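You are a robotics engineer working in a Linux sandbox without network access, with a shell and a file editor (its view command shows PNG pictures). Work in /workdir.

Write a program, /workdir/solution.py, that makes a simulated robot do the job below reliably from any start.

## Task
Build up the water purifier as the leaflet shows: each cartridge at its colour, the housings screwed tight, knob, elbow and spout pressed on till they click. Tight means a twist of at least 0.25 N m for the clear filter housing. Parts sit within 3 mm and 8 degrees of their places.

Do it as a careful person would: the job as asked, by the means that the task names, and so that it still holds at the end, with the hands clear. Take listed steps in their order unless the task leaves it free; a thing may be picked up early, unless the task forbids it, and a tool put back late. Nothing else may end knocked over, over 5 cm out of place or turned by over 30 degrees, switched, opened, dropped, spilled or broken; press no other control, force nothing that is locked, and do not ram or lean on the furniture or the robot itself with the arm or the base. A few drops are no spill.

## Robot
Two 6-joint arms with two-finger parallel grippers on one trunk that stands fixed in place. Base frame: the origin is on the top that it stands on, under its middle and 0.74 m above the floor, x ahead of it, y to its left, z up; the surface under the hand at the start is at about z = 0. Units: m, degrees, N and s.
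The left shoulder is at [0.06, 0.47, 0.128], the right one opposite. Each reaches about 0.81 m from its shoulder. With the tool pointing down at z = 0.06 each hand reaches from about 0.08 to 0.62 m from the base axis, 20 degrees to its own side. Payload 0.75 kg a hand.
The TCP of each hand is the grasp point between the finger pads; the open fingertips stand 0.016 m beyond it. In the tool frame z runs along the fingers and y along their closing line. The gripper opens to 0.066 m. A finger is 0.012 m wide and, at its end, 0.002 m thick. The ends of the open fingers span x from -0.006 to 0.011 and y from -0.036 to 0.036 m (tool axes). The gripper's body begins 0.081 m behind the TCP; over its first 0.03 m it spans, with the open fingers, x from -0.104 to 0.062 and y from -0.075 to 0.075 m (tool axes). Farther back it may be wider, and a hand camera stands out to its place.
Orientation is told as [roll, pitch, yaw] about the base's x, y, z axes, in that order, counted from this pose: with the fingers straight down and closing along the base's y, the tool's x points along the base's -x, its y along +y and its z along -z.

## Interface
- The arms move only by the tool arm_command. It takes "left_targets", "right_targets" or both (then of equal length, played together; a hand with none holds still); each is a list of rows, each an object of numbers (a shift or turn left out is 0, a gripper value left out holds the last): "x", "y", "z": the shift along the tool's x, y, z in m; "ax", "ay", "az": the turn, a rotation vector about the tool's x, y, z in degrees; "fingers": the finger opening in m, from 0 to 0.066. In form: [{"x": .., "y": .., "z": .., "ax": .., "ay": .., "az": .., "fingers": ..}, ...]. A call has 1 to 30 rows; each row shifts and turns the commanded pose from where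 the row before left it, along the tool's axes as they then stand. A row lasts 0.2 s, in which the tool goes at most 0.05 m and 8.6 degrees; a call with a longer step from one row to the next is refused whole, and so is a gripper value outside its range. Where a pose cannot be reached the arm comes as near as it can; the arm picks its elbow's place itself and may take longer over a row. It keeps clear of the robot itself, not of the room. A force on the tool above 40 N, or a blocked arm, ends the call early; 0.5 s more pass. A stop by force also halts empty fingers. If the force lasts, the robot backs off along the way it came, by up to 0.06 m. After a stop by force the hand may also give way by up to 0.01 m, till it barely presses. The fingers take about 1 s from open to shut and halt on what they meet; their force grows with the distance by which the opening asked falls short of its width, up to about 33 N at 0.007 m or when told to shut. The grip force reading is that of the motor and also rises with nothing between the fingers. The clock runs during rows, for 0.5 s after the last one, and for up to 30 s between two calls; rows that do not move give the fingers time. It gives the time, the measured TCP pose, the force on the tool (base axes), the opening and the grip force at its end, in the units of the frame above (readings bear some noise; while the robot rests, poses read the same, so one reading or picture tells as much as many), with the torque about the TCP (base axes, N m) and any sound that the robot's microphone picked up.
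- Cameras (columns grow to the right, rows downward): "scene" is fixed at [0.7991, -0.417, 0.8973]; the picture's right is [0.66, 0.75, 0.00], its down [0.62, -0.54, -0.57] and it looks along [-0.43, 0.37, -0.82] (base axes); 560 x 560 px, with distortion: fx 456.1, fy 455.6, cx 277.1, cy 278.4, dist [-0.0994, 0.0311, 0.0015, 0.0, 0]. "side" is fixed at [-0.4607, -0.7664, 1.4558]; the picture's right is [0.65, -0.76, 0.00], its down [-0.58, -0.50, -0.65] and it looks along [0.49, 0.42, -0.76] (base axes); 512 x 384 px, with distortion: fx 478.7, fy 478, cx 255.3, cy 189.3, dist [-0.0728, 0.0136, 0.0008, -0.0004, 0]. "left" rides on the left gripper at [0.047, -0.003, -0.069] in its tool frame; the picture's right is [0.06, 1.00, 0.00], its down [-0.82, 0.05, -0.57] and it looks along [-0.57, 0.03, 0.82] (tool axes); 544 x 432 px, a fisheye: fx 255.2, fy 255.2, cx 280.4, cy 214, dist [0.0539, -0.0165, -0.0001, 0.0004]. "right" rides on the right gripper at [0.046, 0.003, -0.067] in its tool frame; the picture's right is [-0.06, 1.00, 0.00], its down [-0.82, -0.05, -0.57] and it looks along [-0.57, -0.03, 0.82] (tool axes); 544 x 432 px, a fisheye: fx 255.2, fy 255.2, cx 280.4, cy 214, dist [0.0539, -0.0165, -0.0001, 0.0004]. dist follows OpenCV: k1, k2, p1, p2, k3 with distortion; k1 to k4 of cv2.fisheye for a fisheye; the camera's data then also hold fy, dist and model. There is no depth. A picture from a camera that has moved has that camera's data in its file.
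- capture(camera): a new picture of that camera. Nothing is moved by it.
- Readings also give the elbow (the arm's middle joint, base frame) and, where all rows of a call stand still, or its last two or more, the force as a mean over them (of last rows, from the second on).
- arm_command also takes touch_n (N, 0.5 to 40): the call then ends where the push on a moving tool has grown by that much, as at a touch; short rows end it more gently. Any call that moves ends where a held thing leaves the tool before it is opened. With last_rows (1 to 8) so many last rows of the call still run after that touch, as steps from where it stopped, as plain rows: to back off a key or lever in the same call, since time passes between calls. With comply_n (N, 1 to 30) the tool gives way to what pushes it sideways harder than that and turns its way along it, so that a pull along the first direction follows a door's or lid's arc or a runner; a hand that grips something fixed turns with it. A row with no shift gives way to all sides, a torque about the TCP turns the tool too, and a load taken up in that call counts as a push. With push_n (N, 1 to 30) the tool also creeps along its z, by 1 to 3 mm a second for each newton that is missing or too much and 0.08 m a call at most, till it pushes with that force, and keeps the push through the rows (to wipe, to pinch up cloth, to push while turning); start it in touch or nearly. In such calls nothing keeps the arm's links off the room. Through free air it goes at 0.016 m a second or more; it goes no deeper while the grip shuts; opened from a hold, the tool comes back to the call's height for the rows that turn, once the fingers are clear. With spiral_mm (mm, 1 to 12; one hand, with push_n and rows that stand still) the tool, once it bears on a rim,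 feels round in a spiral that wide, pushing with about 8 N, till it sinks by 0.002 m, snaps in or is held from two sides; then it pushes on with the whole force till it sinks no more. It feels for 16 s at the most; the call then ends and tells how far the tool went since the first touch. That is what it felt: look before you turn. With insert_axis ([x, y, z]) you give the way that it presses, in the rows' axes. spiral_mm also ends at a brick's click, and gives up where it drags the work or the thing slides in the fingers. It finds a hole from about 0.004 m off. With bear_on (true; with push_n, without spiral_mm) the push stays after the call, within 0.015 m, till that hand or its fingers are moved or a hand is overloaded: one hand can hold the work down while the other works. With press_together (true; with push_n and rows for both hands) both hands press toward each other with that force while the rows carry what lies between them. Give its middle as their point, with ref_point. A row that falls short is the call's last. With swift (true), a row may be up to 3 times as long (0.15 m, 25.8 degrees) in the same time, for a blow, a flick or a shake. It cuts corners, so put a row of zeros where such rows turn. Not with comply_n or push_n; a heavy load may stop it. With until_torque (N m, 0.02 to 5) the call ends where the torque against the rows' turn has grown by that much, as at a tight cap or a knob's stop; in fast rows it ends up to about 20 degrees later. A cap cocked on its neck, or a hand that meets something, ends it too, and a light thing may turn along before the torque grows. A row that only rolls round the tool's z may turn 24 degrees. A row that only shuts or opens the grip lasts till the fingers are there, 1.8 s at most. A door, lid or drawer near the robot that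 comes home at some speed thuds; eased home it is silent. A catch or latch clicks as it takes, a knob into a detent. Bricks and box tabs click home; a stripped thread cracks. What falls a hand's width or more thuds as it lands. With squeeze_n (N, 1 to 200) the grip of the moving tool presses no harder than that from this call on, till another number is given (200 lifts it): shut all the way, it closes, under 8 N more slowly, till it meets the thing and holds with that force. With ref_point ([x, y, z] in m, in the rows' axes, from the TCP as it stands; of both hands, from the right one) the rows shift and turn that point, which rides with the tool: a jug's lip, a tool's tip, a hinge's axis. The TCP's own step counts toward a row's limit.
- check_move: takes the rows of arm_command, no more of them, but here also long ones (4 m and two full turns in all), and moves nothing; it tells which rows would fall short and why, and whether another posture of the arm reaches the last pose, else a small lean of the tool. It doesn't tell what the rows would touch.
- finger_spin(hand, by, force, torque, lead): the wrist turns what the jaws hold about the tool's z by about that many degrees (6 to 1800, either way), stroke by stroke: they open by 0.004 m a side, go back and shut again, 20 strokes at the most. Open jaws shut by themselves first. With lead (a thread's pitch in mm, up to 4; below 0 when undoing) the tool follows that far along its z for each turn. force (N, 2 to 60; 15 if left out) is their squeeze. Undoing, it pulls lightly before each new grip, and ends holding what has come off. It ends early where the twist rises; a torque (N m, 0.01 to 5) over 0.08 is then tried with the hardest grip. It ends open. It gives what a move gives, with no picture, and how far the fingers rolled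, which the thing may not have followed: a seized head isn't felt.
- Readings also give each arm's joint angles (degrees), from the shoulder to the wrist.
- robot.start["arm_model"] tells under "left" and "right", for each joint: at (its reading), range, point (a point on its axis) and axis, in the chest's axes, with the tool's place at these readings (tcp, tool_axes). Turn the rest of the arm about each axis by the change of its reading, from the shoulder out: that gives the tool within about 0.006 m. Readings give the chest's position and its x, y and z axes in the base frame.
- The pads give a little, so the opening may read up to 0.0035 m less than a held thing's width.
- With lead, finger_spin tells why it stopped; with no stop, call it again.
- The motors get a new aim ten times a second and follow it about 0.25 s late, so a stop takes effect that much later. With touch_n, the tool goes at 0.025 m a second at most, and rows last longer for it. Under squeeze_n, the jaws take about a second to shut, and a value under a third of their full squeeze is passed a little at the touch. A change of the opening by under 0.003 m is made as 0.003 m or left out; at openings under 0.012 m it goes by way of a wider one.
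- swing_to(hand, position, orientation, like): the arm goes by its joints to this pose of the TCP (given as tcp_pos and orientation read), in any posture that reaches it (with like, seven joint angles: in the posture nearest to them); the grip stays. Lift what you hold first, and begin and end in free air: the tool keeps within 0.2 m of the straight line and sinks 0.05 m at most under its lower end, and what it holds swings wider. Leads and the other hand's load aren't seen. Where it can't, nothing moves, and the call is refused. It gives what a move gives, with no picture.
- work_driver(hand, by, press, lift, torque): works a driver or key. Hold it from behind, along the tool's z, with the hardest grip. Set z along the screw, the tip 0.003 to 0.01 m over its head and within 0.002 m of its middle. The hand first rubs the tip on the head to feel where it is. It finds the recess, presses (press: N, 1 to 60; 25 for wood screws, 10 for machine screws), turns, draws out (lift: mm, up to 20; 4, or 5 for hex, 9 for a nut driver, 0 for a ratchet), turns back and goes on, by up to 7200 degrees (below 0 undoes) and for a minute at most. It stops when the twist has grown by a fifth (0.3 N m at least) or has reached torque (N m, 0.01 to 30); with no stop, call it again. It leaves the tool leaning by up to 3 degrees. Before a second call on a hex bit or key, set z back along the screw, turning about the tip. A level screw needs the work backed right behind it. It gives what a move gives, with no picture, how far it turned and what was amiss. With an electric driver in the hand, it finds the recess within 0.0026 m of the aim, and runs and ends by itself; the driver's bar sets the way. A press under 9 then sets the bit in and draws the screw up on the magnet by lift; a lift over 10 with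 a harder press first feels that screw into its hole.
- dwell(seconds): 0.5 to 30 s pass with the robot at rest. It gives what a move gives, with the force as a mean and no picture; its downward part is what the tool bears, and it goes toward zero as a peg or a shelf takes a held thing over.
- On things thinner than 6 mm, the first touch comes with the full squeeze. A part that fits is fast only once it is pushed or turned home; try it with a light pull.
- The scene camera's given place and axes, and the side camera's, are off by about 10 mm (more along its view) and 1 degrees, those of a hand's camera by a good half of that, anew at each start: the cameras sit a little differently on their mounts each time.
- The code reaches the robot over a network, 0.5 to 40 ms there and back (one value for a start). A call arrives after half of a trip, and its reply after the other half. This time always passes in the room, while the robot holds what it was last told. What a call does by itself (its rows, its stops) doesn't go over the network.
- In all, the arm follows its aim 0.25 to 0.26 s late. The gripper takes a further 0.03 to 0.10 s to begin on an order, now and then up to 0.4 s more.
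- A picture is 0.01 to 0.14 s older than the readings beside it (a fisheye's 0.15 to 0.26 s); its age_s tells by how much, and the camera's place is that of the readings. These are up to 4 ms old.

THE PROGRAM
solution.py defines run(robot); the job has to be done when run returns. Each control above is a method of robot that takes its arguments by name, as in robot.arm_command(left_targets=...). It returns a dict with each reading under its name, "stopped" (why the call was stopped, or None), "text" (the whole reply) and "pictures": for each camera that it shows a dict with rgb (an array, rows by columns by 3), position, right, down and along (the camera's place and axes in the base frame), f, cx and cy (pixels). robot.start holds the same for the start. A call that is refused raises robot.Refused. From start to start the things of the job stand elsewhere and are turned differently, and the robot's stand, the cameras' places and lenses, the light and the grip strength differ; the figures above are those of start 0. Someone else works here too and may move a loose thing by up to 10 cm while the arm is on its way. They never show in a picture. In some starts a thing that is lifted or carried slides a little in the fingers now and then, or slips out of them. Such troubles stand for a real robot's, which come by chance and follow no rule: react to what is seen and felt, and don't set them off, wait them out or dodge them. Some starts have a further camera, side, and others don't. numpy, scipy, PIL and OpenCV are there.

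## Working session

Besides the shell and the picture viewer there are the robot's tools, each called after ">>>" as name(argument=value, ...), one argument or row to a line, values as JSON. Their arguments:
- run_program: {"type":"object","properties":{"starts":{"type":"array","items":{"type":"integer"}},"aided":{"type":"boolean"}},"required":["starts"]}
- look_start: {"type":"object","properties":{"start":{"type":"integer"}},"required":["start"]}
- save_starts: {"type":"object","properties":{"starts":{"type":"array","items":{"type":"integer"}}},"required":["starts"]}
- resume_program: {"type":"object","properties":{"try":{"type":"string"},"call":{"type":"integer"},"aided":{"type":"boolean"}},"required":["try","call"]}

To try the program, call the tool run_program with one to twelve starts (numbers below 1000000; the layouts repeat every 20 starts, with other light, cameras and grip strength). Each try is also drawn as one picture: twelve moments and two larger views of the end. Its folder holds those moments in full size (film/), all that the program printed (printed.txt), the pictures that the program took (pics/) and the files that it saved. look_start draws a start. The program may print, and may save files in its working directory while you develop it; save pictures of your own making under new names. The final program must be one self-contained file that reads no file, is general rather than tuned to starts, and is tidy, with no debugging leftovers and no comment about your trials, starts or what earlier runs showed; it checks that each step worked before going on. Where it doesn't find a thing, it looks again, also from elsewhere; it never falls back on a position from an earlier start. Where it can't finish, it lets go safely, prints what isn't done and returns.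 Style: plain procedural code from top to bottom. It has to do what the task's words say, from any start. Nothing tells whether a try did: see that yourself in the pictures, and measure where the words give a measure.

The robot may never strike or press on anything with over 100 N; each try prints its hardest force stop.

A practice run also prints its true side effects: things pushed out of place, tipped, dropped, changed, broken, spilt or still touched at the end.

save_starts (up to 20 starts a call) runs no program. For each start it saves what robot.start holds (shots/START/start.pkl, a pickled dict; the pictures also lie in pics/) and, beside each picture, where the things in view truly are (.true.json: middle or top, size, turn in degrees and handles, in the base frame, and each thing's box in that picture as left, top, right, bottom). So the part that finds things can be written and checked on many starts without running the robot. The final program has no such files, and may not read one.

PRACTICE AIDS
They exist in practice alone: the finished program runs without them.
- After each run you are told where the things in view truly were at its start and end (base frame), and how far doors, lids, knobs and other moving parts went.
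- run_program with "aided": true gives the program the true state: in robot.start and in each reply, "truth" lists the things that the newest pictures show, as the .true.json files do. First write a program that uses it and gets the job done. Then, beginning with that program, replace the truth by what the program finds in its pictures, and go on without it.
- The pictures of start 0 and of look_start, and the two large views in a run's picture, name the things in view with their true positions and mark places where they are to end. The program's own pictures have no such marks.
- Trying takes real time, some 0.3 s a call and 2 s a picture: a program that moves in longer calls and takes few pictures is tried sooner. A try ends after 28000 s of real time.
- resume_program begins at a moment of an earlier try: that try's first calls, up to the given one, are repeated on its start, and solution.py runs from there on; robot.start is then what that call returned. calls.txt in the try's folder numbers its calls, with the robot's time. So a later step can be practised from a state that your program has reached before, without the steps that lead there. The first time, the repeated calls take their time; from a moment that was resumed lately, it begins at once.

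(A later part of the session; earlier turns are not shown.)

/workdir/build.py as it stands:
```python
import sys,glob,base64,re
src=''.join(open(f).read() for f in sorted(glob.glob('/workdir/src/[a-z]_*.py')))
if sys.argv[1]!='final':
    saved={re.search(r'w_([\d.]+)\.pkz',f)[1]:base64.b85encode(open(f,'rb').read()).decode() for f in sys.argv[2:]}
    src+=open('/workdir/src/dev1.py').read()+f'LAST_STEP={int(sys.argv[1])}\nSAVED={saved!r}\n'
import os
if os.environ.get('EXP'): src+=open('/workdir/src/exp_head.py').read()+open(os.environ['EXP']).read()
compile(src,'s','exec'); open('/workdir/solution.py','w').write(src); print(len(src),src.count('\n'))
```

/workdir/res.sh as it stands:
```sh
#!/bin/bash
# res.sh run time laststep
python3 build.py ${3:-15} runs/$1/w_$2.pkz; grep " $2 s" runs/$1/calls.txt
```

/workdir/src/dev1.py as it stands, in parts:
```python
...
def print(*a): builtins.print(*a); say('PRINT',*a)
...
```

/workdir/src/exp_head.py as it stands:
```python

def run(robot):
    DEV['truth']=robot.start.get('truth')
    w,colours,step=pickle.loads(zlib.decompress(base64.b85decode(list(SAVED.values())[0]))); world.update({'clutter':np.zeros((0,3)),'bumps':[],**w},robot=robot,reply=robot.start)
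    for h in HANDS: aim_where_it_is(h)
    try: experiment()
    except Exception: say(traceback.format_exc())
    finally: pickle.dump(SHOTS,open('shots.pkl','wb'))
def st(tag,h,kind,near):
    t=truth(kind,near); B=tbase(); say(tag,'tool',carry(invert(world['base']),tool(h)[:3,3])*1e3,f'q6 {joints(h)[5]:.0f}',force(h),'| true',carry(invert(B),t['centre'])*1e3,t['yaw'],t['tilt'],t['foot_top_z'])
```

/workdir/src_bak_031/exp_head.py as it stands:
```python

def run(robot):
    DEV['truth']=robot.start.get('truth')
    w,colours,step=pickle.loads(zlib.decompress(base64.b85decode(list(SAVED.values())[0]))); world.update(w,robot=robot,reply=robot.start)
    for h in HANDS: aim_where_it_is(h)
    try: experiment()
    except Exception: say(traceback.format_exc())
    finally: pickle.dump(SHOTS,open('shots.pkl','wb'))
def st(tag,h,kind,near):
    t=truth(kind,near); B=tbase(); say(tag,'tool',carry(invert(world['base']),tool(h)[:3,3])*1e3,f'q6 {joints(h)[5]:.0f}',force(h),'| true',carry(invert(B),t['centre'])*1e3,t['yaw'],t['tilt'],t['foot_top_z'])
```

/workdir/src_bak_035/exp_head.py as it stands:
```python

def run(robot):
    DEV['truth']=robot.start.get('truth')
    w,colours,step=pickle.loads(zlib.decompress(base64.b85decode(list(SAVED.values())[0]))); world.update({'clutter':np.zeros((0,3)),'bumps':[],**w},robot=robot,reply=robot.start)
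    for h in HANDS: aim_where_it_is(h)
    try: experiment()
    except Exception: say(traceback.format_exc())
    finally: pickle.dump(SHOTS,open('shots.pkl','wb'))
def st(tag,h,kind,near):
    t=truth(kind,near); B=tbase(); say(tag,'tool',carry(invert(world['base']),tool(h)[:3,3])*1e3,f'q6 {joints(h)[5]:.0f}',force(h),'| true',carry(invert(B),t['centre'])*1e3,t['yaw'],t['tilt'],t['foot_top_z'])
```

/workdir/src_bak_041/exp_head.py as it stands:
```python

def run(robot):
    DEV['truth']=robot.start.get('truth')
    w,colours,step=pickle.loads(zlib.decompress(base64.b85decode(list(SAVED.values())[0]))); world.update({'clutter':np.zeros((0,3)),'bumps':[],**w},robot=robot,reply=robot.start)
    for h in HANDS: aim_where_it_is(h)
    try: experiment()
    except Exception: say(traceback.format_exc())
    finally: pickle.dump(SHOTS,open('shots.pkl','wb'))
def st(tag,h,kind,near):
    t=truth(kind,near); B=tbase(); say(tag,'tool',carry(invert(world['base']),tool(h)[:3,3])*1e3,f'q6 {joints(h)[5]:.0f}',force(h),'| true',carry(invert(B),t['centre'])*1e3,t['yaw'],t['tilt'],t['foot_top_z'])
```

```bash
cd /workdir && cut -c1-200 runs/046_start79/out.txt | grep -v "  load\|  base\|twist\|  sits\|stroke" | head -150
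```

```text
 702.5 ===== stopper 3 cpu 1 calls 0 pics 0
 716.6  examine #2 True stopper [329.8  74.7  11. ] y50 t40 | err [ 2.8  2.1 -5. ] y141.0 t90 share 0.56  
 716.6  plan left cost 1.1 final False tilts 30 point [ 0.6 -0.9  9.5]
 733.7  picked #4 ('stopper', 0.34, 13) stopper [330.3  75.5  42.7] y50 t39 | err [-0.7 -0.  -7.3] y65.0 t96 g 0.0172
 743.0  released onbase [ 73.9 337.4  16.9] t38.8 | true [ 94.3 344.5  20. ] y17 t90 z[-0.001, 0.041]
 747.8  examine #5 True stopper [370.5 335.7  20.2] y-81 t90 | err [1.5 0.2 0.2] y12.0 t90 share 0.97  
 747.8  plan left cost 2.9 final True tilts 30 60 point [ 0.   0.  13.5]
 756.9  picked #7 ('stopper', 0.8, 37) stopper [370.1 337.3  49.1] y-100 t90 | err [ 1.1  1.7 -0.9] y13.0 t90 g 0.0305
 767.6  lined up onbase [ 89.   27.6 143.8] t0.5 | true [ 90.8  29.  143. ] y112 t1 z[0.134, 0.153]
 768.8  lowered onbase [ 90.4  27.5 138.3] t0.8 | true [ 91.9  28.1 138. ] y112 t2 z[0.129, 0.148] F[3.5, -1.2, 5.3] T[0.14, 0.06, -0.24] g0.0305
 770.9   bear 7 [2.1 2.4 2.8] F[-2.2, -2.6, 18.0] T[-0.54, 0.03, 0.25] g0.0305 [0.127, 0.149]
 773.0   bear 13 [ 1.7  5.6 -1.1] F[-0.2, -8.2, 31.4] T[-0.57, 0.5, -0.07] g0.0307 [0.121, 0.152]
 776.4  released onbase [ 87.8  30.9 134.1] t8.0 | true [ 88.1  25.8 133. ] y118 t12 z[0.12, 0.146]
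 788.7   bear 7 [1.5 2.  2.1] F[-7.3, 13.3, 4.6] T[-0.31, -0.1, -0.03] g0.0052 [0.123, 0.142]
 789.8   bear 13 [2.7 2.9 1.1] F[-0.5, 0.6, 16.0] T[0.18, 0.18, 0.06] g0.0052 [0.122, 0.141]
 790.7   bear 18 [ 3.8  3.9 -0.1] F[3.6, -4.5, 22.9] T[0.22, 0.23, -0.05] g0.0052 [0.121, 0.139]
 791.6   bear 24 [ 4.9  4.9 -0.3] F[3.7, -3.4, 29.2] T[0.32, 0.22, 0.01] g0.005 [0.121, 0.139]
 793.7  pushed onbase [ 88.   28.  130.3] t0.0 | true [ 88.   26.8 130. ] y119 t0 z[0.121, 0.139]
 794.7  CONFIRMED True ('stopper', 1.0, 18) onbase [ 88.   28.  130.3] t0.0 | true [ 88.   26.8 130. ] y119 t0 z[0.121, 0.139]
 794.7 ===== housing 1 cpu 8 calls 68 pics 11
 802.9  examine #11 True housing [ 409.5 -451.    30.7] y-32 t90 | err [-0.5 -0.6 -1.3] y-161.0 t90 share 0.74  
 802.9  plan right cost 7.9 final False tilts 21 21 point [ 0.  0. 60.]
 814.1  picked #13 ('housing', 0.8, 68) housing [ 410.9 -452.1   64.4] y109 t90 | err [-0.1 -0.7 -0.6] y-161.0 t90 g 0.0534
 821.3  lined up onbase [  25.4 -339.6   46.3] t90.0 | true [  24.7 -340.1   47. ] y-145 t90 z[0.009, 0.085]
 822.6  lowered onbase [  26.  -339.8   31.5] t89.9 | true [  25.7 -340.1   32. ] y-144 t90 z[-0.007, 0.071] F[-1.4, -1.6, 14.7] T[-0.06, 0.44, 0.19] g0.0534
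 826.8  released onbase [  26.  -339.8   31.5] t89.9 | true [  29.5 -337.7   32. ] y-143 t90 z[-0.004, 0.068]
 833.8  examine #15 True housing [ 244.4 -338.7   31.7] y30 t90 | err [-0.6 -0.2 -0.3] y-148.0 t90 share 0.74  
 833.8  plan right cost 2.5 final True tilts 45 45 point [ 0.  0. 82.]
 848.7  picked #17 ('housing', 0.52, 55) housing [ 246.2 -337.8   61.2] y79 t90 | err [ 0.2 -0.4 -0.8] y-149.0 t90 g 0.0541
 858.4  lined up onbase [-88.2  27.4 202.4] t0.7 | true [-88.8  28.4 201. ] y-94 t1 z[0.144, 0.258]
 867.2  lowered onbase [-87.1  26.6 101.7] t0.1 | true [-87.7  27.5 101. ] y-93 t0 z[0.043, 0.158] F[2.5, -2.1, 11.0] T[-0.44, 0.16, 0.27] g0.0542
 868.8   bear 7 [ 1.  -2.2  0.7] F[-0.6, 2.9, 7.7] T[0.37, 0.42, -0.3] g0.0541 [0.043, 0.158]
 872.5  released onbase [-87.2  26.3 101.7] t0.6 | true [-87.7  27.5 101. ] y-93 t0 z[0.044, 0.158]
 899.0   bear -9 [0.  0.  0.2] F[-0.9, 9.2, -18.7] T[-0.28, 0.15, -0.02] g0.0539 [0.041, 0.155]
 899.0   thread True z137.9 F[-0.9, 9.2, -18.7] T[-0.28, 0.15, -0.02] g0.0539 [0.041, 0.155]
 971.5   ! arm_command stopped in row 22 (left hand): the torque grew by the amount asked; the commanded pose is now the measured one 
 978.7  screwed onbase [-88.  28.  91.] t0.0 | true [-88.7  27.4  91. ] y-97 t0 z[0.034, 0.148] base [245.    0.6] -5.2 | true [249.   0.] -5
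 979.7  CONFIRMED True ('housing', 0.49, 53) onbase [-88.  28.  91.] t0.0 | true [-88.7  27.4  91. ] y-97 t0 z[0.034, 0.148]
 979.7 ===== housing 2 cpu 13 calls 179 pics 22
 989.8  examine #22 True housing [ 425.7 -376.2   60.8] y0 t1 | err [-0.3 -1.7 -0.2] y-90.0 t0 share 0.63  
 989.8  plan right cost 0.7 final True tilts 15 15 point [ 0.  0. 82.]
1001.2  picked #24 ('housing', 0.6, 64) housing [ 424.9 -376.    91.9] y45 t0 | err [-1.  -1.5 -1.1] y-90.0 t0 g 0.0543
1011.0  lined up onbase [ -0.8  27.3 202.1] t0.1 | true [ -0.4  28.1 201. ] y-45 t0 z[0.144, 0.258]
1019.1  lowered onbase [ -0.4  27.3 102.2] t0.2 | true [  0.5  28.2 101. ] y-45 t0 z[0.043, 0.158] F[2.7, 7.3, 11.5] T[-0.55, 0.38, 0.06] g0.0543
1020.3   bear 7 [0.2 0.3 1.8] F[0.3, 1.3, 8.5] T[0.37, 0.05, -0.05] g0.0543 [0.043, 0.158]
1023.6  released onbase [ -0.5  27.3 102.2] t0.2 | true [  0.5  28.2 101. ] y-45 t0 z[0.044, 0.158]
1049.4   bear -9 [-0.1 -0.1  0.1] F[-2.6, 4.7, -18.4] T[-0.04, -0.14, -0.02] g0.0543 [0.041, 0.155]
1049.4   thread True z137.0 F[-2.6, 4.7, -18.4] T[-0.04, -0.14, -0.02] g0.0543 [0.041, 0.155]
1120.2   ! arm_command stopped in row 21 (left hand): the torque grew by the amount asked; the commanded pose is now the measured one 
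1127.8  screwed onbase [ 0. 28. 91.] t0.0 | true [ 0.5 28.2 91. ] y-50 t0 z[0.034, 0.148] base [244.6  -0.1] -4.9 | true [248.   0.] -5
1134.1  examine #29 True housing [246.3  27.4  92.9] y85 t0 | err [-1.3 -0.5  1.9] y-55.0 t0 share 0.54  
1134.1  CONFIRMED True ('holder', 0.26, 12) onbase [-0.7 27.5 92.9] t0.3 | true [ 0.5 28.2 91. ] y-50 t0 z[0.034, 0.148]
1134.1 ===== housing 3 cpu 15 calls 267 pics 31
1144.4  examine #31 True housing [ 381.8 -293.6   31.7] y140 t90 | err [-0.8 -0.5 -0.3] y-124.0 t89 share 0.71  
1144.4  plan right cost 7.4 final False tilts 15 15 point [ 0.  0. 60.]
1161.2  picked #33 ('housing', 0.72, 58) housing [ 383.7 -292.7   64.4] y-170 t90 | err [-0.9 -0.7 -0.6] y-124.0 t89 g 0.0534
1170.7  lined up onbase [194.2   5.1  39.5] t90.4 | true [194.2   6.   39. ] y-175 t90 z[-0.001, 0.078]
1172.1  lowered onbase [196.1   6.9  29. ] t90.2 | true [196.1   7.1  28. ] y-174 t90 z[-0.011, 0.067] F[4.9, 4.5, 10.7] T[-0.33, 0.24, 0.11] g0.0534
1175.2  released onbase [196.1   6.9  29. ] t90.2 | true [189.2   5.5  28. ] y-174 t90 z[-0.012, 0.068]
1183.2  examine #35 True housing [432.8 -11.1  29.8] y91 t89 | err [-0.8 -0.   1.8] y-179.0 t90 share 0.70  
1183.2  plan left cost 3.0 final True tilts 44 45 point [ 0.  0. 82.]
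1199.1  picked #37 ('housing', 0.63, 70) housing [431.4 -11.7  58.4] y94 t88 | err [-0.2 -1.6  1.4] y-179.0 t89 g 0.0545
1216.2  lined up onbase [ 86.8  30.3 203.9] t0.2 | true [ 86.8  28.7 204. ] y43 t1 z[0.146, 0.262]
1227.6  lowered onbase [ 88.2  30.4 104.9] t0.3 | true [ 87.8  28.8 101. ] y45 t0 z[0.044, 0.158] F[0.3, 2.0, 9.3] T[0.41, 0.27, -0.24] g0.0545
1229.0   bear 7 [1.5 2.  4. ] F[2.1, -6.6, 8.2] T[-0.44, 0.58, 0.24] g0.0545 [0.043, 0.158]
1232.3  released onbase [ 88.2  30.9 104.8] t0.9 | true [ 87.8  28.8 101. ] y45 t0 z[0.044, 0.158]
1258.4   bear -9 [-0.2 -1.   0.5] F[7.8, -12.6, -5.3] T[0.44, 0.15, -0.03] g0.0543 [0.042, 0.156]
1258.4   thread True z136.9 F[7.8, -12.6, -5.3] T[0.44, 0.15, -0.03] g0.0543 [0.042, 0.156]
1330.5   ! arm_command stopped in row 5 (left hand): the torque grew by the amount asked; the commanded pose is now the measured one 
1337.2  screwed onbase [88. 28. 91.] t0.0 | true [87.8 28.8 91. ] y20 t0 z[0.034, 0.148] base [244.7  -0.1] -4.9 | true [249.   0.] -5
1338.3  CONFIRMED True ('housing', 0.59, 63) onbase [88. 28. 91.] t0.0 | true [87.8 28.8 91. ] y20 t0 z[0.034, 0.148]
1338.3 ===== knob cpu 20 calls 394 pics 42
1348.1   holders [[344.0, -452.0, 11.0], [257.0, -398.0, 11.0], [331.0, -400.0, 11.0], [331.0, -244.0, 11.0], [474.0, -75.0, 11.0]]
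1348.1  examine #42 True knob [ 225.3 -462.    13. ] y-0 t1 | err [-0.4  0.  -1. ] y-54.0 t0 share 1.00  
1348.1  plan right cost 1.1 final True tilts 15 15 point [ 0.  0. 15.]
1358.0  picked #44 ('knob', 1.0, 32) knob [ 227.2 -461.3   43. ] y166 t1 | err [ 0.6 -0.3 -0. ] y-54.0 t0 g 0.0274
1365.6  lined up onbase [ -0.1 -43.6  62.2] t0.7 | true [ -0.2 -43.2  62. ] y-82 t1 z[0.052, 0.072]
1369.4  lowered onbase [ -0.1 -43.9  45.1] t0.2 | true [ -0.2 -43.2  45. ] y-83 t1 z[0.035, 0.055] F[0.9, 1.2, 3.7] T[-0.22, 0.29, 0.05] g0.0274
1370.7   bear 7 [ 0.3 -0.9  0.4] F[3.0, 6.4, 12.0] T[0.0, 0.36, -0.05] g0.0274 [0.035, 0.054]
1373.5  released onbase [ -0.1 -44.5  44.6] t0.8 | true [ -0.1 -44.2  45. ] y-82 t0 z[0.035, 0.054]
1374.5  placed True ('knob', 1.0, 32) onbase [  0.  -44.   44.5] t0.0 | true [ -0.1 -44.2  45. ] y-82 t0 z[0.035, 0.054]
1380.2   bear 7 [ 0.6 -0.2  1.9] F[-0.6, -0.7, 10.5] T[0.34, -0.17, 0.01] g0.007 [0.035, 0.054]
1381.1   bear 13 [ 0.9 -0.7  1.7] F[-0.3, -0.2, 16.8] T[0.26, 0.14, -0.02] g0.007 [0.035, 0.054]
1382.0   ! arm_command  snap
1382.0   bear 18 [ 1.2 -0.5  0.9] F[1.6, 2.0, 19.2] T[-0.02, 0.15, -0.06] g0.007 [0.034, 0.053]
1383.8  pushed onbase [  0.  -44.   43.5] t0.0 | true [ -0.2 -43.2  44. ] y-82 t0 z[0.034, 0.053]
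1384.8  CONFIRMED True ('knob', 0.96, 22) onbase [  0.  -44.   43.5] t0.0 | true [ -0.2 -43.2  44. ] y-82 t0 z[0.034, 0.053]
1384.8 ===== elbow cpu 21 calls 436 pics 49
1393.5   holders [[344.0, -452.0, 11.0], [257.0, -398.0, 11.0], [331.0, -400.0, 11.0], [331.0, -244.0, 11.0], [474.0, -75.0, 11.0]]
1393.5  examine #49 True elbow [ 325.2 -420.1   11.2] y8 t90 | err [ 1.5 -0.  -0.8] y4.0 t90 share 0.89  
1393.5  plan right cost 7.8 final True tilts 30 60 point [  0. -12.  27.]
1411.5  picked #51 ('elbow', 0.78, 38) elbow [ 325.3 -421.2   40.6] y9 t90 | err [ 0.6 -1.1 -1.4] y5.0 t90 g 0.0398
1424.1  lined up onbase [-117.7  -57.1   66.7] t0.1 | true [-116.5  -56.4   66. ] y-23 t1 z[0.047, 0.084]
1431.4  lowered onbase [-117.6  -56.3   50.4] t0.5 | true [-116.6  -55.4   49. ] y-23 t0 z[0.031, 0.067] F[0.4, 1.8, 5.8] T[-0.04, 0.1, 0.23] g0.0398
1434.2  released onbase [-117.6  -56.3   50.4] t0.5 | true [-115.5  -56.3   49. ] y-17 t4 z[0.03, 0.069]
1435.2   turn -23.6 onbase [-117.6  -56.3   50.4] t0.5 | true [-115.5  -56.3   49. ] y-17 t4 z[0.03, 0.069]
1435.2  placed True ('elbow', 0.61, 27) onbase [-117.4  -56.4   49. ] t0.0 | true [-115.5  -56.3   49. ] y-17 t4 z[0.03, 0.069]
1448.3   ! arm_command stopped in row 1 (right hand): the held thing left the tool; the commanded pose is now the measured one 
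1458.8   holders [[344.0, -452.0, 11.0], [257.0, -398.0, 11.0], [331.0, -400.0, 11.0], [331.0, -244.0, 11.0], [474.0, -75.0, 11.0]]
1458.8  examine #56 True elbow [128.9 -49.2  49.2] y-4 t6 | err [ 0.2 -2.1  0.2] y-3.0 t5 share 0.94  
1458.8   turn 0.7 onbase [-111.2  -58.7   49.2] t5.6 | true [-111.5  -56.9   49. ] y2 t5 z[0.029, 0.069]
1468.9   bear 7 [-0.3 -0.   2.3] F[-0.2, -2.7, 8.0] T[0.37, -0.01, -0.01] g0.0064 [0.028, 0.068]
1469.8   bear 13 [-0.4 -0.   2. ] F[-0.1, 1.1, 15.6] T[0.1, -0.04, -0.03] g0.0064 [0.028, 0.068]
1470.7   bear 18 [-0.6  0.1  1.6] F[-0.4, 2.3, 20.5] T[-0.09, 0.01, -0.01] g0.0064 [0.028, 0.068]
1471.6   ! arm_command  snap
1471.6   bear 24 [-0.7  0.9  0.6] F[0.3, 7.6, 25.9] T[-0.33, 0.13, -0.05] g0.0064 [0.03, 0.066]
1473.7  pushed onbase [-112.   -57.5   48. ] t0.0 | true [-111.5  -55.9   48. ] y2 t0 z[0.03, 0.066]
1474.7   turn 0.7 onbase [-111.2  -58.7   49.2] t5.6 | true [-111.5  -55.9   48. ] y2 t0 z[0.03, 0.066]
1474.7  CONFIRMED True ('elbow', 0.68, 19) onbase [-111.8  -57.5   48. ] t0.0 | true [-111.5  -55.9   48. ] y2 t0 z[0.03, 0.066]
1474.7 ===== spout cpu 28 calls 510 pics 59
1481.4   holders [[344.0, -452.0, 11.0], [257.0, -398.0, 11.0], [331.0, -400.0, 11.0], [331.0, -244.0, 11.0], [474.0, -75.0, 11.0]]
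1481.4  examine #59 True spout [ 304.4 -305.8   72.8] y-90 t3 | err [-1.3 -0.7 -3.2] y-90.0 t3 share 0.81  
1481.4  plan right cost 1.0 final True tilts 3 0 point [ 0.  0. 60.]
1495.0  picked #61 ('spout', 0.91, 112) spout [ 305.  -306.7  101.8] y-90 t3 | err [-1.7 -0.6 -3.2] y-91.0 t3 g 0.0078
1506.4  lined up onbase [111.4 -68.8 110.5] t0.4 | true [110.3 -67.6 110. ] y-1 t1 z[0.044, 0.176]
1511.0  lowered onbase [112.4 -67.8  96.8] t0.4 | true [111.2 -66.6  96. ] y-1 t2 z[0.03, 0.162] F[7.3, 10.9, 5.6] T[-0.35, 0.33, -0.05] g0.0077
1512.3   bear 7 [0.3 0.5 3.3] F[1.5, 1.9, 10.1] T[0.08, -0.19, -0.02] g0.0077 [0.029, 0.162]
1513.4   ! arm_command  snap
1513.4   bear 13 [0.5 0.9 1.9] F[3.5, 5.4, 15.8] T[-0.01, 0.2, 0.01] g0.0077 [0.03, 0.161]
1517.4  released onbase [112.3 -68.1  95.3] t0.3 | true [111.1 -65.6  95. ] y-2 t0 z[0.03, 0.161]
1518.4   turn 0.1 onbase [112.3 -68.1  95.3] t0.3 | true [111.1 -65.6  95. ] y-2 t0 z[0.03, 0.161]
1518.4  CONFIRMED True ('spout', 0.61, 63) onbase [112.2 -67.5  92.8] t0.0 | true [111.1 -65.6  95. ] y-2 t0 z[0.03, 0.161]
1521.2 PRINT The purifier is built up.
1521.2 END cpu 31 calls 546 pics 65
```

```bash
cd /workdir && ./res.sh 041_start82 640.0 9
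```

```text
1015831 2277
592 640.0 s dwell
593 640.0 s capture
```

>>> resume_program(
  try="041_start82",
  call=592,
  aided=true,
)

```text
start 82: the program ran to its end; ended at 737 s after 97 calls; force stops 0; side effects: none; picture: runs/047_start82/film.png
truly, at the start (base frame, m): purifier base middle [0.324, 0.024, 0.029], turned -163.0 degrees; red sealing ring middle [0.26, 0.423, 0.013], turned -90.0 degrees; white filter cartridge middle [0.42, 0.34, 0.047], turned -173.0 degrees; blue cartridge stopper middle [0.357, 0.399, 0.013], turned -147.0 degrees; red sealing ring middle [0.26, 0.335, 0.013], turned -90.0 degrees; black filter cartridge middle [0.43, 0.247, 0.047], turned -90.0 degrees; blue cartridge stopper middle [0.36, 0.321, 0.013], turned -26.0 degrees; red sealing ring middle [0.26, 0.247, 0.013], turned -90.0 degrees; orange filter cartridge middle [0.43, 0.423, 0.047], turned -90.0 degrees; blue cartridge stopper middle [0.388, 0.177, 0.009], turned -94.0 degrees; clear filter housing middle [0.43, -0.187, 0.061], turned -90.0 degrees; clear filter housing middle [0.43, -0.275, 0.061], turned -90.0 degrees; clear filter housing middle [0.353, -0.482, 0.028], turned -8.0 degrees; blue inlet elbow middle [0.36, -0.266, 0.012], turned -82.0 degrees; black flow knob middle [0.246, -0.346, 0.014], turned 79.0 degrees; swan neck spout middle [0.309, -0.205, 0.076], turned -90.0 degrees
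truly, at the end (base frame, m): purifier base middle [0.25, 0.007, 0.029], turned -4.0 degrees; red sealing ring middle [0.339, 0.029, 0.032], turned -48.0 degrees; white filter cartridge middle [0.164, 0.041, 0.087], turned 123.0 degrees; blue cartridge stopper middle [0.339, 0.03, 0.13], turned 133.0 degrees; red sealing ring middle [0.251, 0.035, 0.032], turned -63.0 degrees; black filter cartridge middle [0.252, 0.035, 0.087], turned -80.0 degrees; blue cartridge stopper middle [0.164, 0.041, 0.13], turned -135.0 degrees; red sealing ring middle [0.164, 0.041, 0.032], turned -61.0 degrees; orange filter cartridge middle [0.339, 0.029, 0.087], turned -140.0 degrees; blue cartridge stopper middle [0.251, 0.036, 0.13], turned -84.0 degrees; clear filter housing middle [0.43, -0.189, 0.061], turned -89.0 degrees; clear filter housing middle [0.432, -0.277, 0.061], turned -89.0 degrees; clear filter housing middle [0.353, -0.482, 0.028], turned -8.0 degrees; blue inlet elbow middle [0.362, -0.269, 0.012], turned -81.0 degrees; black flow knob middle [0.248, -0.35, 0.014], turned 79.0 degrees; swan neck spout middle [0.31, -0.21, 0.076], turned -88.0 degrees
Stopped: dev stop
Not done: housing 1, housing 2, housing 3, knob, elbow, spout
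```

```bash
cd /workdir && cut -c1-200 runs/047_start82/out.txt | grep -v "  load\|  base\|twist\|  sits\|stroke" | head -80
```

```text
 640.0 ===== stopper 2 cpu 1 calls 0 pics 0
 648.2  examine #0 True stopper [391.2 172.3   9.9] y-0 t3 | err [ 3.6 -2.5  0.9] y-94.0 t0 share 0.79  
 648.2  plan left cost 0.9 final True tilts 3 0 point [ 0.   0.  13.5]
 659.1  picked #2 ('stopper', 0.94, 30) stopper [391.  172.3  36.3] y-75 t2 | err [ 3.4 -2.5 -0.7] y-94.0 t0 g 0.0307
 668.5  lined up onbase [  0.5  27.1 145.7] t0.2 | true [ -2.1  29.9 148. ] y-80 t4 z[0.137, 0.158]
 669.7  lowered onbase [  0.2  27.3 136.9] t0.2 | true [ -2.1  29.9 139. ] y-80 t5 z[0.128, 0.149] F[0.7, -0.3, 3.9] T[0.26, 0.19, 0.01] g0.0307
 670.8   bear 7 [-0.8  1.9 -1.8] F[-1.4, 4.0, 5.3] T[-0.37, -0.08, 0.01] g0.0307 [0.126, 0.147]
 671.9   bear 13 [-1.4  3.1 -5.6] F[2.2, -3.4, 15.0] T[-0.16, -0.04, -0.01] g0.0307 [0.122, 0.142]
 674.7  released onbase [ -0.5  29.3 130.4] t1.0 | true [ -0.   29.1 132. ] y-80 t2 z[0.122, 0.141]
 680.2   bear 7 [-0.   0.3  2.2] F[4.1, -7.0, 12.6] T[0.3, 0.02, 0.0] g0.0053 [0.122, 0.14]
 681.2   bear 13 [-0.1  0.4  0.7] F[2.2, -6.6, 18.3] T[0.21, 0.07, 0.01] g0.0053 [0.121, 0.139]
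 682.1   bear 18 [-0.2  0.6  0.7] F[4.3, -9.0, 26.9] T[0.42, 0.1, 0.0] g0.0053 [0.121, 0.139]
 683.0   bear 24 [-0.3  0.8  0.7] F[0.7, -0.2, 26.5] T[0.14, 0.04, -0.01] g0.0053 [0.121, 0.139]
 685.1  pushed onbase [  0.   28.  130.3] t0.0 | true [ -1.  29. 130.] y-80 t0 z[0.121, 0.139]
 686.1  CONFIRMED True ('stopper', 0.76, 16) onbase [  0.   28.  130.3] t0.0 | true [ -1.  29. 130.] y-80 t0 z[0.121, 0.139]
 686.1 ===== stopper 3 cpu 2 calls 41 pics 6
 693.4  examine #6 True stopper [363.5 395.   13.3] y-0 t1 | err [ 6.9 -1.8  0.3] y-147.0 t0 share 0.91  
 693.4  plan left cost 1.2 final True tilts 1 0 point [ 0.   0.  13.5]
 703.4  picked #8 ('stopper', 0.97, 31) stopper [361.8 395.3  40.5] y15 t1 | err [ 6.2 -2.5 -1.5] y-148.0 t0 g 0.0304
 714.3  lined up onbase [ 87.9  27.5 143.6] t0.1 | true [ 87.2  28.2 142. ] y137 t2 z[0.133, 0.152]
 715.5  lowered onbase [ 88.7  27.5 136.6] t0.3 | true [ 87.2  28.2 135. ] y137 t2 z[0.126, 0.145] F[11.5, -17.0, 7.7] T[0.21, 0.26, -0.02] g0.0304
 717.0   bear 7 [-0.5  0.8  0.7] F[-3.1, 3.9, 6.6] T[-0.18, -0.17, 0.04] g0.0304 [0.125, 0.144]
 718.1   bear 13 [-0.7  1.1  0.7] F[-1.9, 1.6, 15.0] T[0.18, -0.09, -0.04] g0.0304 [0.125, 0.144]
 721.3  released onbase [ 87.7  28.2 135.9] t0.2 | true [ 87.2  28.2 134. ] y137 t2 z[0.125, 0.144]
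 728.1   bear 7 [-0.4  0.8  2.9] F[-7.5, 11.3, 2.5] T[-0.21, -0.26, 0.01] g0.0069 [0.123, 0.141]
 729.2   bear 13 [-0.5  0.9  1.2] F[-3.2, 6.1, 13.7] T[-0.18, -0.16, 0.02] g0.0069 [0.121, 0.139]
 730.3   bear 18 [-0.7  1.3  1.1] F[7.1, -10.6, 27.4] T[0.27, 0.06, 0.02] g0.0069 [0.121, 0.139]
 731.2   bear 24 [-0.8  1.5  1.1] F[-5.6, 8.4, 22.5] T[-0.26, -0.09, 0.02] g0.0069 [0.121, 0.139]
 733.5  pushed onbase [ 88.   28.  130.3] t0.0 | true [ 87.2  29.2 130. ] y137 t0 z[0.121, 0.139]
 734.5  CONFIRMED True ('stopper', 1.0, 25) onbase [ 88.   28.  130.3] t0.0 | true [ 87.2  29.2 130. ] y137 t0 z[0.121, 0.139]
 734.5 ===== housing 1 cpu 4 calls 84 pics 12
 734.5 PRINT Stopped: dev stop
 736.7 PRINT Not done: housing 1, housing 2, housing 3, knob, elbow, spout
 736.7 END cpu 4 calls 85 pics 12
```

```bash
cd /workdir && rm -rf src_bak_047 && cp -r src src_bak_047 && python3 build.py 15; cat > chk.py <<'EOF'
import sys,re,glob
for R in sys.argv[1:]:
    L=open(R+'/out.txt').read().split('\n'); print('##',R,L[-2][:80])
    step=''
    for l in L:
        if '=====' in l: step=l.split('=====')[1].split('cpu')[0].strip()
        if 'PRINT' in l or 'Traceback' in l or 'LOGERR' in l or ('  ! ' in l and 'snap' not in l and 'torque grew' not in l) or 'CONFIRMED False' in l: print('  ',step,'|',l[:170])
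EOF
```

```text
117048 2277
```

>>> run_program(
  starts=[87,89,91,94,97],
  aided=true,
)

```text
start 87: the program ran to its end; ended at 1510 s after 1307 calls; force stops 0; side effects: none; picture: runs/048_start87/film.png
truly, at the start (base frame, m): purifier base middle [0.305, -0.07, 0.029], turned 170.0 degrees; red sealing ring middle [0.26, 0.323, 0.013], turned -90.0 degrees; white filter cartridge middle [0.401, 0.249, 0.047], turned -157.0 degrees; blue cartridge stopper middle [0.337, 0.194, 0.013], turned 167.0 degrees; red sealing ring middle [0.26, 0.235, 0.013], turned -90.0 degrees; black filter cartridge middle [0.43, 0.147, 0.047], turned -90.0 degrees; blue cartridge stopper middle [0.328, 0.262, 0.013], turned 52.0 degrees; red sealing ring middle [0.26, 0.147, 0.013], turned -90.0 degrees; orange filter cartridge middle [0.464, 0.348, 0.047], turned -36.0 degrees; blue cartridge stopper middle [0.345, 0.147, 0.013], turned -90.0 degrees; clear filter housing middle [0.43, -0.287, 0.061], turned -90.0 degrees; clear filter housing middle [0.4, -0.37, 0.032], turned -26.0 degrees; clear filter housing middle [0.399, -0.451, 0.032], turned -177.0 degrees; blue inlet elbow middle [0.323, -0.4, 0.022], turned -90.0 degrees; black flow knob middle [0.295, -0.549, 0.01], turned 71.0 degrees; swan neck spout middle [0.309, -0.305, 0.076], turned -90.0 degrees
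truly, at the end (base frame, m): purifier base middle [0.252, 0.001, 0.029], turned -4.0 degrees; red sealing ring middle [0.253, 0.029, 0.032], turned -64.0 degrees; white filter cartridge middle [0.166, 0.035, 0.087], turned 153.0 degrees; blue cartridge stopper middle [0.253, 0.03, 0.13], turned -166.0 degrees; red sealing ring middle [0.341, 0.022, 0.032], turned -48.0 degrees; black filter cartridge middle [0.254, 0.029, 0.087], turned -79.0 degrees; blue cartridge stopper middle [0.166, 0.035, 0.13], turned -57.0 degrees; red sealing ring middle [0.165, 0.035, 0.032], turned -61.0 degrees; orange filter cartridge middle [0.341, 0.022, 0.087], turned -71.0 degrees; blue cartridge stopper middle [0.341, 0.023, 0.13], turned -35.0 degrees; clear filter housing middle [0.166, 0.036, 0.091], turned -39.0 degrees; clear filter housing middle [0.254, 0.029, 0.091], turned -84.0 degrees; clear filter housing middle [0.341, 0.023, 0.091], turned 111.0 degrees; blue inlet elbow middle [0.136, -0.046, 0.048], turned -4.0 degrees; black flow knob middle [0.248, -0.043, 0.044], turned 51.0 degrees; swan neck spout middle [0.357, -0.073, 0.095], turned -8.0 degrees
housing 2: stopped in row 5 (right hand): the arm was blocked (hand on something outside); the commanded pose is now the measured one
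The purifier is built up.

start 89: the program ran to its end; ended at 1469 s after 1358 calls; force stops 0; side effects: none; picture: runs/048_start89/film.png
truly, at the start (base frame, m): purifier base middle [0.383, -0.012, 0.029], turned -44.0 degrees; red sealing ring middle [0.31, 0.373, 0.013], turned -90.0 degrees; white filter cartridge middle [0.468, 0.264, 0.047], turned -93.0 degrees; blue cartridge stopper middle [0.513, 0.434, 0.009], turned -122.0 degrees; red sealing ring middle [0.31, 0.285, 0.013], turned -90.0 degrees; black filter cartridge middle [0.5, 0.184, 0.047], turned -67.0 degrees; blue cartridge stopper middle [0.401, 0.35, 0.013], turned 91.0 degrees; red sealing ring middle [0.31, 0.197, 0.013], turned -90.0 degrees; orange filter cartridge middle [0.477, 0.341, 0.047], turned -150.0 degrees; blue cartridge stopper middle [0.436, 0.195, 0.013], turned -137.0 degrees; clear filter housing middle [0.48, -0.237, 0.061], turned -90.0 degrees; clear filter housing middle [0.484, -0.326, 0.032], turned -172.0 degrees; clear filter housing middle [0.503, -0.404, 0.061], turned 85.0 degrees; blue inlet elbow middle [0.414, -0.299, 0.012], turned -41.0 degrees; black flow knob middle [0.348, -0.346, 0.014], turned 15.0 degrees; swan neck spout middle [0.359, -0.255, 0.076], turned -90.0 degrees
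truly, at the end (base frame, m): purifier base middle [0.234, 0.003, 0.029], turned -11.0 degrees; red sealing ring middle [0.239, 0.031, 0.032], turned -57.0 degrees; white filter cartridge middle [0.153, 0.047, 0.087], turned -104.0 degrees; blue cartridge stopper middle [0.153, 0.047, 0.13], turned 77.0 degrees; red sealing ring middle [0.153, 0.048, 0.032], turned -83.0 degrees; black filter cartridge middle [0.24, 0.031, 0.087], turned -62.0 degrees; blue cartridge stopper middle [0.326, 0.015, 0.13], turned 23.0 degrees; red sealing ring middle [0.326, 0.014, 0.032], turned -53.0 degrees; orange filter cartridge middle [0.326, 0.015, 0.087], turned 171.0 degrees; blue cartridge stopper middle [0.24, 0.031, 0.13], turned -115.0 degrees; clear filter housing middle [0.239, 0.031, 0.091], turned -38.0 degrees; clear filter housing middle [0.484, -0.326, 0.032], turned -170.0 degrees; clear filter housing middle [0.153, 0.047, 0.091], turned 147.0 degrees; blue inlet elbow middle [0.414, -0.299, 0.012], turned -41.0 degrees; black flow knob middle [0.348, -0.346, 0.014], turned 15.0 degrees; swan neck spout middle [0.359, -0.255, 0.076], turned -90.0 degrees
moving the base: stopped in row 5 (left hand): the held thing left the tool; the commanded pose is now the measured one
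sealing ring 2: it is not between the fingers as it should be
housing 1: the right hand does not reach there
housing 3: it is not to be found
housing 3: it is not to be found
housing 3: it is not to be found
housing 3: it is not to be found
housing 3: it is not to be found
Stopped: it could not be fitted
Not done: housing 3, knob, elbow, spout

start 91: the program ran to its end; ended at 163 s after 147 calls; force stops 0; side effects: none; picture: runs/048_start91/film.png
truly, at the start (base frame, m): purifier base middle [0.334, 0.031, 0.029], turned 58.0 degrees; red sealing ring middle [0.26, 0.423, 0.013], turned -90.0 degrees; white filter cartridge middle [0.402, 0.336, 0.047], turned 125.0 degrees; blue cartridge stopper middle [0.411, 0.419, 0.013], turned 112.0 degrees; red sealing ring middle [0.26, 0.335, 0.013], turned -90.0 degrees; black filter cartridge middle [0.441, 0.228, 0.047], turned 44.0 degrees; blue cartridge stopper middle [0.34, 0.303, 0.013], turned 106.0 degrees; red sealing ring middle [0.26, 0.247, 0.013], turned -90.0 degrees; orange filter cartridge middle [0.467, 0.425, 0.047], turned -180.0 degrees; blue cartridge stopper middle [0.379, 0.224, 0.013], turned 91.0 degrees; clear filter housing middle [0.38, -0.197, 0.032], turned -139.0 degrees; clear filter housing middle [0.43, -0.275, 0.061], turned -90.0 degrees; clear filter housing middle [0.378, -0.348, 0.032], turned 161.0 degrees; blue inlet elbow middle [0.356, -0.267, 0.012], turned -89.0 degrees; black flow knob middle [0.247, -0.292, 0.014], turned -174.0 degrees; swan neck spout middle [0.309, -0.205, 0.076], turned -90.0 degrees
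truly, at the end (base frame, m): purifier base middle [0.26, 0.02, 0.029], turned 10.0 degrees; red sealing ring middle [0.26, 0.423, 0.013], turned -90.0 degrees; white filter cartridge middle [0.402, 0.336, 0.047], turned 125.0 degrees; blue cartridge stopper middle [0.411, 0.419, 0.013], turned 112.0 degrees; red sealing ring middle [0.26, 0.335, 0.013], turned -90.0 degrees; black filter cartridge middle [0.441, 0.228, 0.047], turned 44.0 degrees; blue cartridge stopper middle [0.34, 0.303, 0.013], turned 106.0 degrees; red sealing ring middle [0.26, 0.247, 0.013], turned -90.0 degrees; orange filter cartridge middle [0.467, 0.425, 0.047], turned -180.0 degrees; blue cartridge stopper middle [0.379, 0.224, 0.013], turned 91.0 degrees; clear filter housing middle [0.38, -0.197, 0.032], turned -139.0 degrees; clear filter housing middle [0.43, -0.275, 0.061], turned -90.0 degrees; clear filter housing middle [0.378, -0.348, 0.032], turned 161.0 degrees; blue inlet elbow middle [0.356, -0.267, 0.012], turned -89.0 degrees; black flow knob middle [0.247, -0.292, 0.014], turned -174.0 degrees; swan neck spout middle [0.309, -0.205, 0.076], turned -90.0 degrees
moving the base: stopped in row 1 (right hand): the held thing left the tool; the commanded pose is now the measured one
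getting ready: there is no free way for the right hand
getting ready: there is no free way for the right hand
getting ready: there is no free way for the right hand
Stopped: the base could not be set up
Not done: sealing ring 1, sealing ring 2, sealing ring 3, cartridge 1, cartridge 2, cartridge 3, stopper 1, stopper 2, stopper 3, housing 1, housing 2, housing 3, knob, elbow, spout

start 94: the program ran to its end; ended at 1349 s after 1154 calls; force stops 0; side effects: none; picture: runs/048_start94/film.png
truly, at the start (base frame, m): purifier base middle [0.404, 0.072, 0.029], turned -88.0 degrees; red sealing ring middle [0.31, 0.473, 0.013], turned -90.0 degrees; white filter cartridge middle [0.521, 0.393, 0.047], turned -152.0 degrees; blue cartridge stopper middle [0.434, 0.329, 0.013], turned 49.0 degrees; red sealing ring middle [0.31, 0.385, 0.013], turned -90.0 degrees; black filter cartridge middle [0.457, 0.269, 0.047], turned 83.0 degrees; blue cartridge stopper middle [0.387, 0.44, 0.013], turned 71.0 degrees; red sealing ring middle [0.31, 0.297, 0.013], turned -90.0 degrees; orange filter cartridge middle [0.504, 0.48, 0.047], turned -121.0 degrees; blue cartridge stopper middle [0.514, 0.07, 0.009], turned -95.0 degrees; clear filter housing middle [0.48, -0.137, 0.061], turned -90.0 degrees; clear filter housing middle [0.457, -0.213, 0.032], turned -172.0 degrees; clear filter housing middle [0.48, -0.313, 0.061], turned -90.0 degrees; blue inlet elbow middle [0.386, -0.294, 0.012], turned 157.0 degrees; black flow knob middle [0.17, -0.384, 0.01], turned 55.0 degrees; swan neck spout middle [0.359, -0.155, 0.076], turned -90.0 degrees
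truly, at the end (base frame, m): purifier base middle [0.245, 0.002, 0.029], turned -4.0 degrees; red sealing ring middle [0.248, 0.03, 0.032], turned 130.0 degrees; white filter cartridge middle [0.159, 0.036, 0.087], turned 129.0 degrees; blue cartridge stopper middle [0.159, 0.037, 0.13], turned -75.0 degrees; red sealing ring middle [0.334, 0.022, 0.032], turned -50.0 degrees; black filter cartridge middle [0.247, 0.029, 0.087], turned 63.0 degrees; blue cartridge stopper middle [0.247, 0.03, 0.13], turned 36.0 degrees; red sealing ring middle [0.159, 0.037, 0.032], turned -64.0 degrees; orange filter cartridge middle [0.335, 0.023, 0.087], turned -171.0 degrees; blue cartridge stopper middle [0.335, 0.023, 0.13], turned -70.0 degrees; clear filter housing middle [0.16, 0.036, 0.091], turned -55.0 degrees; clear filter housing middle [0.247, 0.03, 0.091], turned -99.0 degrees; clear filter housing middle [0.335, 0.023, 0.091], turned 162.0 degrees; blue inlet elbow middle [0.129, -0.045, 0.048], turned -7.0 degrees; black flow knob middle [0.242, -0.042, 0.044], turned -25.0 degrees; swan neck spout middle [0.352, -0.073, 0.095], turned -4.0 degrees
The purifier is built up.

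start 97: the program ran to its end; ended at 1310 s after 1093 calls; force stops 0; side effects: none; picture: runs/048_start97/film.png
truly, at the start (base frame, m): purifier base middle [0.301, 0.052, 0.029], turned 21.0 degrees; red sealing ring middle [0.26, 0.423, 0.013], turned -90.0 degrees; white filter cartridge middle [0.448, 0.355, 0.047], turned 57.0 degrees; blue cartridge stopper middle [0.345, 0.423, 0.013], turned -90.0 degrees; red sealing ring middle [0.26, 0.335, 0.013], turned -90.0 degrees; black filter cartridge middle [0.46, 0.229, 0.047], turned -33.0 degrees; blue cartridge stopper middle [0.391, 0.294, 0.013], turned 100.0 degrees; red sealing ring middle [0.26, 0.247, 0.013], turned -90.0 degrees; orange filter cartridge middle [0.399, 0.442, 0.047], turned -14.0 degrees; blue cartridge stopper middle [0.397, 0.217, 0.013], turned 136.0 degrees; clear filter housing middle [0.408, -0.176, 0.032], turned 171.0 degrees; clear filter housing middle [0.43, -0.275, 0.061], turned -90.0 degrees; clear filter housing middle [0.433, -0.369, 0.032], turned -26.0 degrees; blue inlet elbow middle [0.353, -0.326, 0.012], turned -140.0 degrees; black flow knob middle [0.298, -0.338, 0.014], turned 106.0 degrees; swan neck spout middle [0.309, -0.205, 0.076], turned -90.0 degrees
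truly, at the end (base frame, m): purifier base middle [0.248, 0.003, 0.029], turned -5.0 degrees; red sealing ring middle [0.338, 0.024, 0.032], turned -56.0 degrees; white filter cartridge middle [0.162, 0.037, 0.087], turned -7.0 degrees; blue cartridge stopper middle [0.337, 0.024, 0.13], turned -153.0 degrees; red sealing ring middle [0.249, 0.031, 0.032], turned -64.0 degrees; black filter cartridge middle [0.25, 0.03, 0.087], turned 67.0 degrees; blue cartridge stopper middle [0.162, 0.037, 0.13], turned 21.0 degrees; red sealing ring middle [0.162, 0.037, 0.032], turned -57.0 degrees; orange filter cartridge middle [0.337, 0.023, 0.087], turned -63.0 degrees; blue cartridge stopper middle [0.249, 0.031, 0.13], turned 146.0 degrees; clear filter housing middle [0.338, 0.023, 0.091], turned -70.0 degrees; clear filter housing middle [0.162, 0.038, 0.091], turned -62.0 degrees; clear filter housing middle [0.25, 0.031, 0.091], turned -84.0 degrees; blue inlet elbow middle [0.132, -0.044, 0.048], turned -3.0 degrees; black flow knob middle [0.244, -0.041, 0.044], turned 42.0 degrees; swan neck spout middle [0.353, -0.072, 0.095], turned -8.0 degrees
The purifier is built up.
```

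```bash
cd /workdir && python3 chk.py runs/048_*
```

```text
## runs/048_start87 1509.7 END cpu 97 calls 1085 pics 221
   housing 2 |  897.6   ! arm_command stopped in row 5 (right hand): the arm was blocked (hand on something outside); the commanded pose is now the  
   housing 2 |  897.6 PRINT housing 2: stopped in row 5 (right hand): the arm was blocked (hand on something outside); the commanded pose is now the measured one
   elbow | 1416.6   ! arm_command stopped in row 1 (right hand): the held thing left the tool; the commanded pose is now the measured one 
   spout | 1509.7 PRINT The purifier is built up.
## runs/048_start89 1469.1 END cpu 112 calls 1100 pics 258
    |  160.4   ! arm_command stopped in row 5 (left hand): the held thing left the tool; the commanded pose is now the measured one 
    |  165.3 PRINT moving the base: stopped in row 5 (left hand): the held thing left the tool; the commanded pose is now the measured one
   sealing ring 2 |  412.5 PRINT sealing ring 2: it is not between the fingers as it should be
   housing 1 |  822.4 PRINT housing 1: the right hand does not reach there
   housing 3 | 1434.4 PRINT housing 3: it is not to be found
   housing 3 | 1450.5 PRINT housing 3: it is not to be found
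   housing 3 | 1454.7 PRINT housing 3: it is not to be found
   housing 3 | 1458.9 PRINT housing 3: it is not to be found
   housing 3 | 1463.1 PRINT housing 3: it is not to be found
   housing 3 | 1467.3 PRINT Stopped: it could not be fitted
   housing 3 | 1469.1 PRINT Not done: housing 3, knob, elbow, spout
## runs/048_start91  163.2 END cpu 25 calls 108 pics 39
    |  156.2   ! arm_command stopped in row 1 (right hand): the held thing left the tool; the commanded pose is now the measured one 
    |  160.9 PRINT moving the base: stopped in row 1 (right hand): the held thing left the tool; the commanded pose is now the measured one
    |  160.9 PRINT getting ready: there is no free way for the right hand
    |  160.9 PRINT getting ready: there is no free way for the right hand
    |  160.9 PRINT getting ready: there is no free way for the right hand
    |  160.9 PRINT Stopped: the base could not be set up
    |  163.2 PRINT Not done: sealing ring 1, sealing ring 2, sealing ring 3, cartridge 1, cartridge 2, cartridge 3, stopper 1, stopper 2, stopper 3, housing 1, housing 2, housi
## runs/048_start94 1349.0 END cpu 78 calls 981 pics 173
   elbow | 1222.6   ! arm_command stopped in row 1 (right hand): the held thing left the tool; the commanded pose is now the measured one 
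   spout | 1349.0 PRINT The purifier is built up.
## runs/048_start97 1310.0 END cpu 73 calls 924 pics 168
   elbow | 1212.8   ! arm_command stopped in row 1 (right hand): the held thing left the tool; the commanded pose is now the measured one 
   spout | 1310.0 PRINT The purifier is built up.
```

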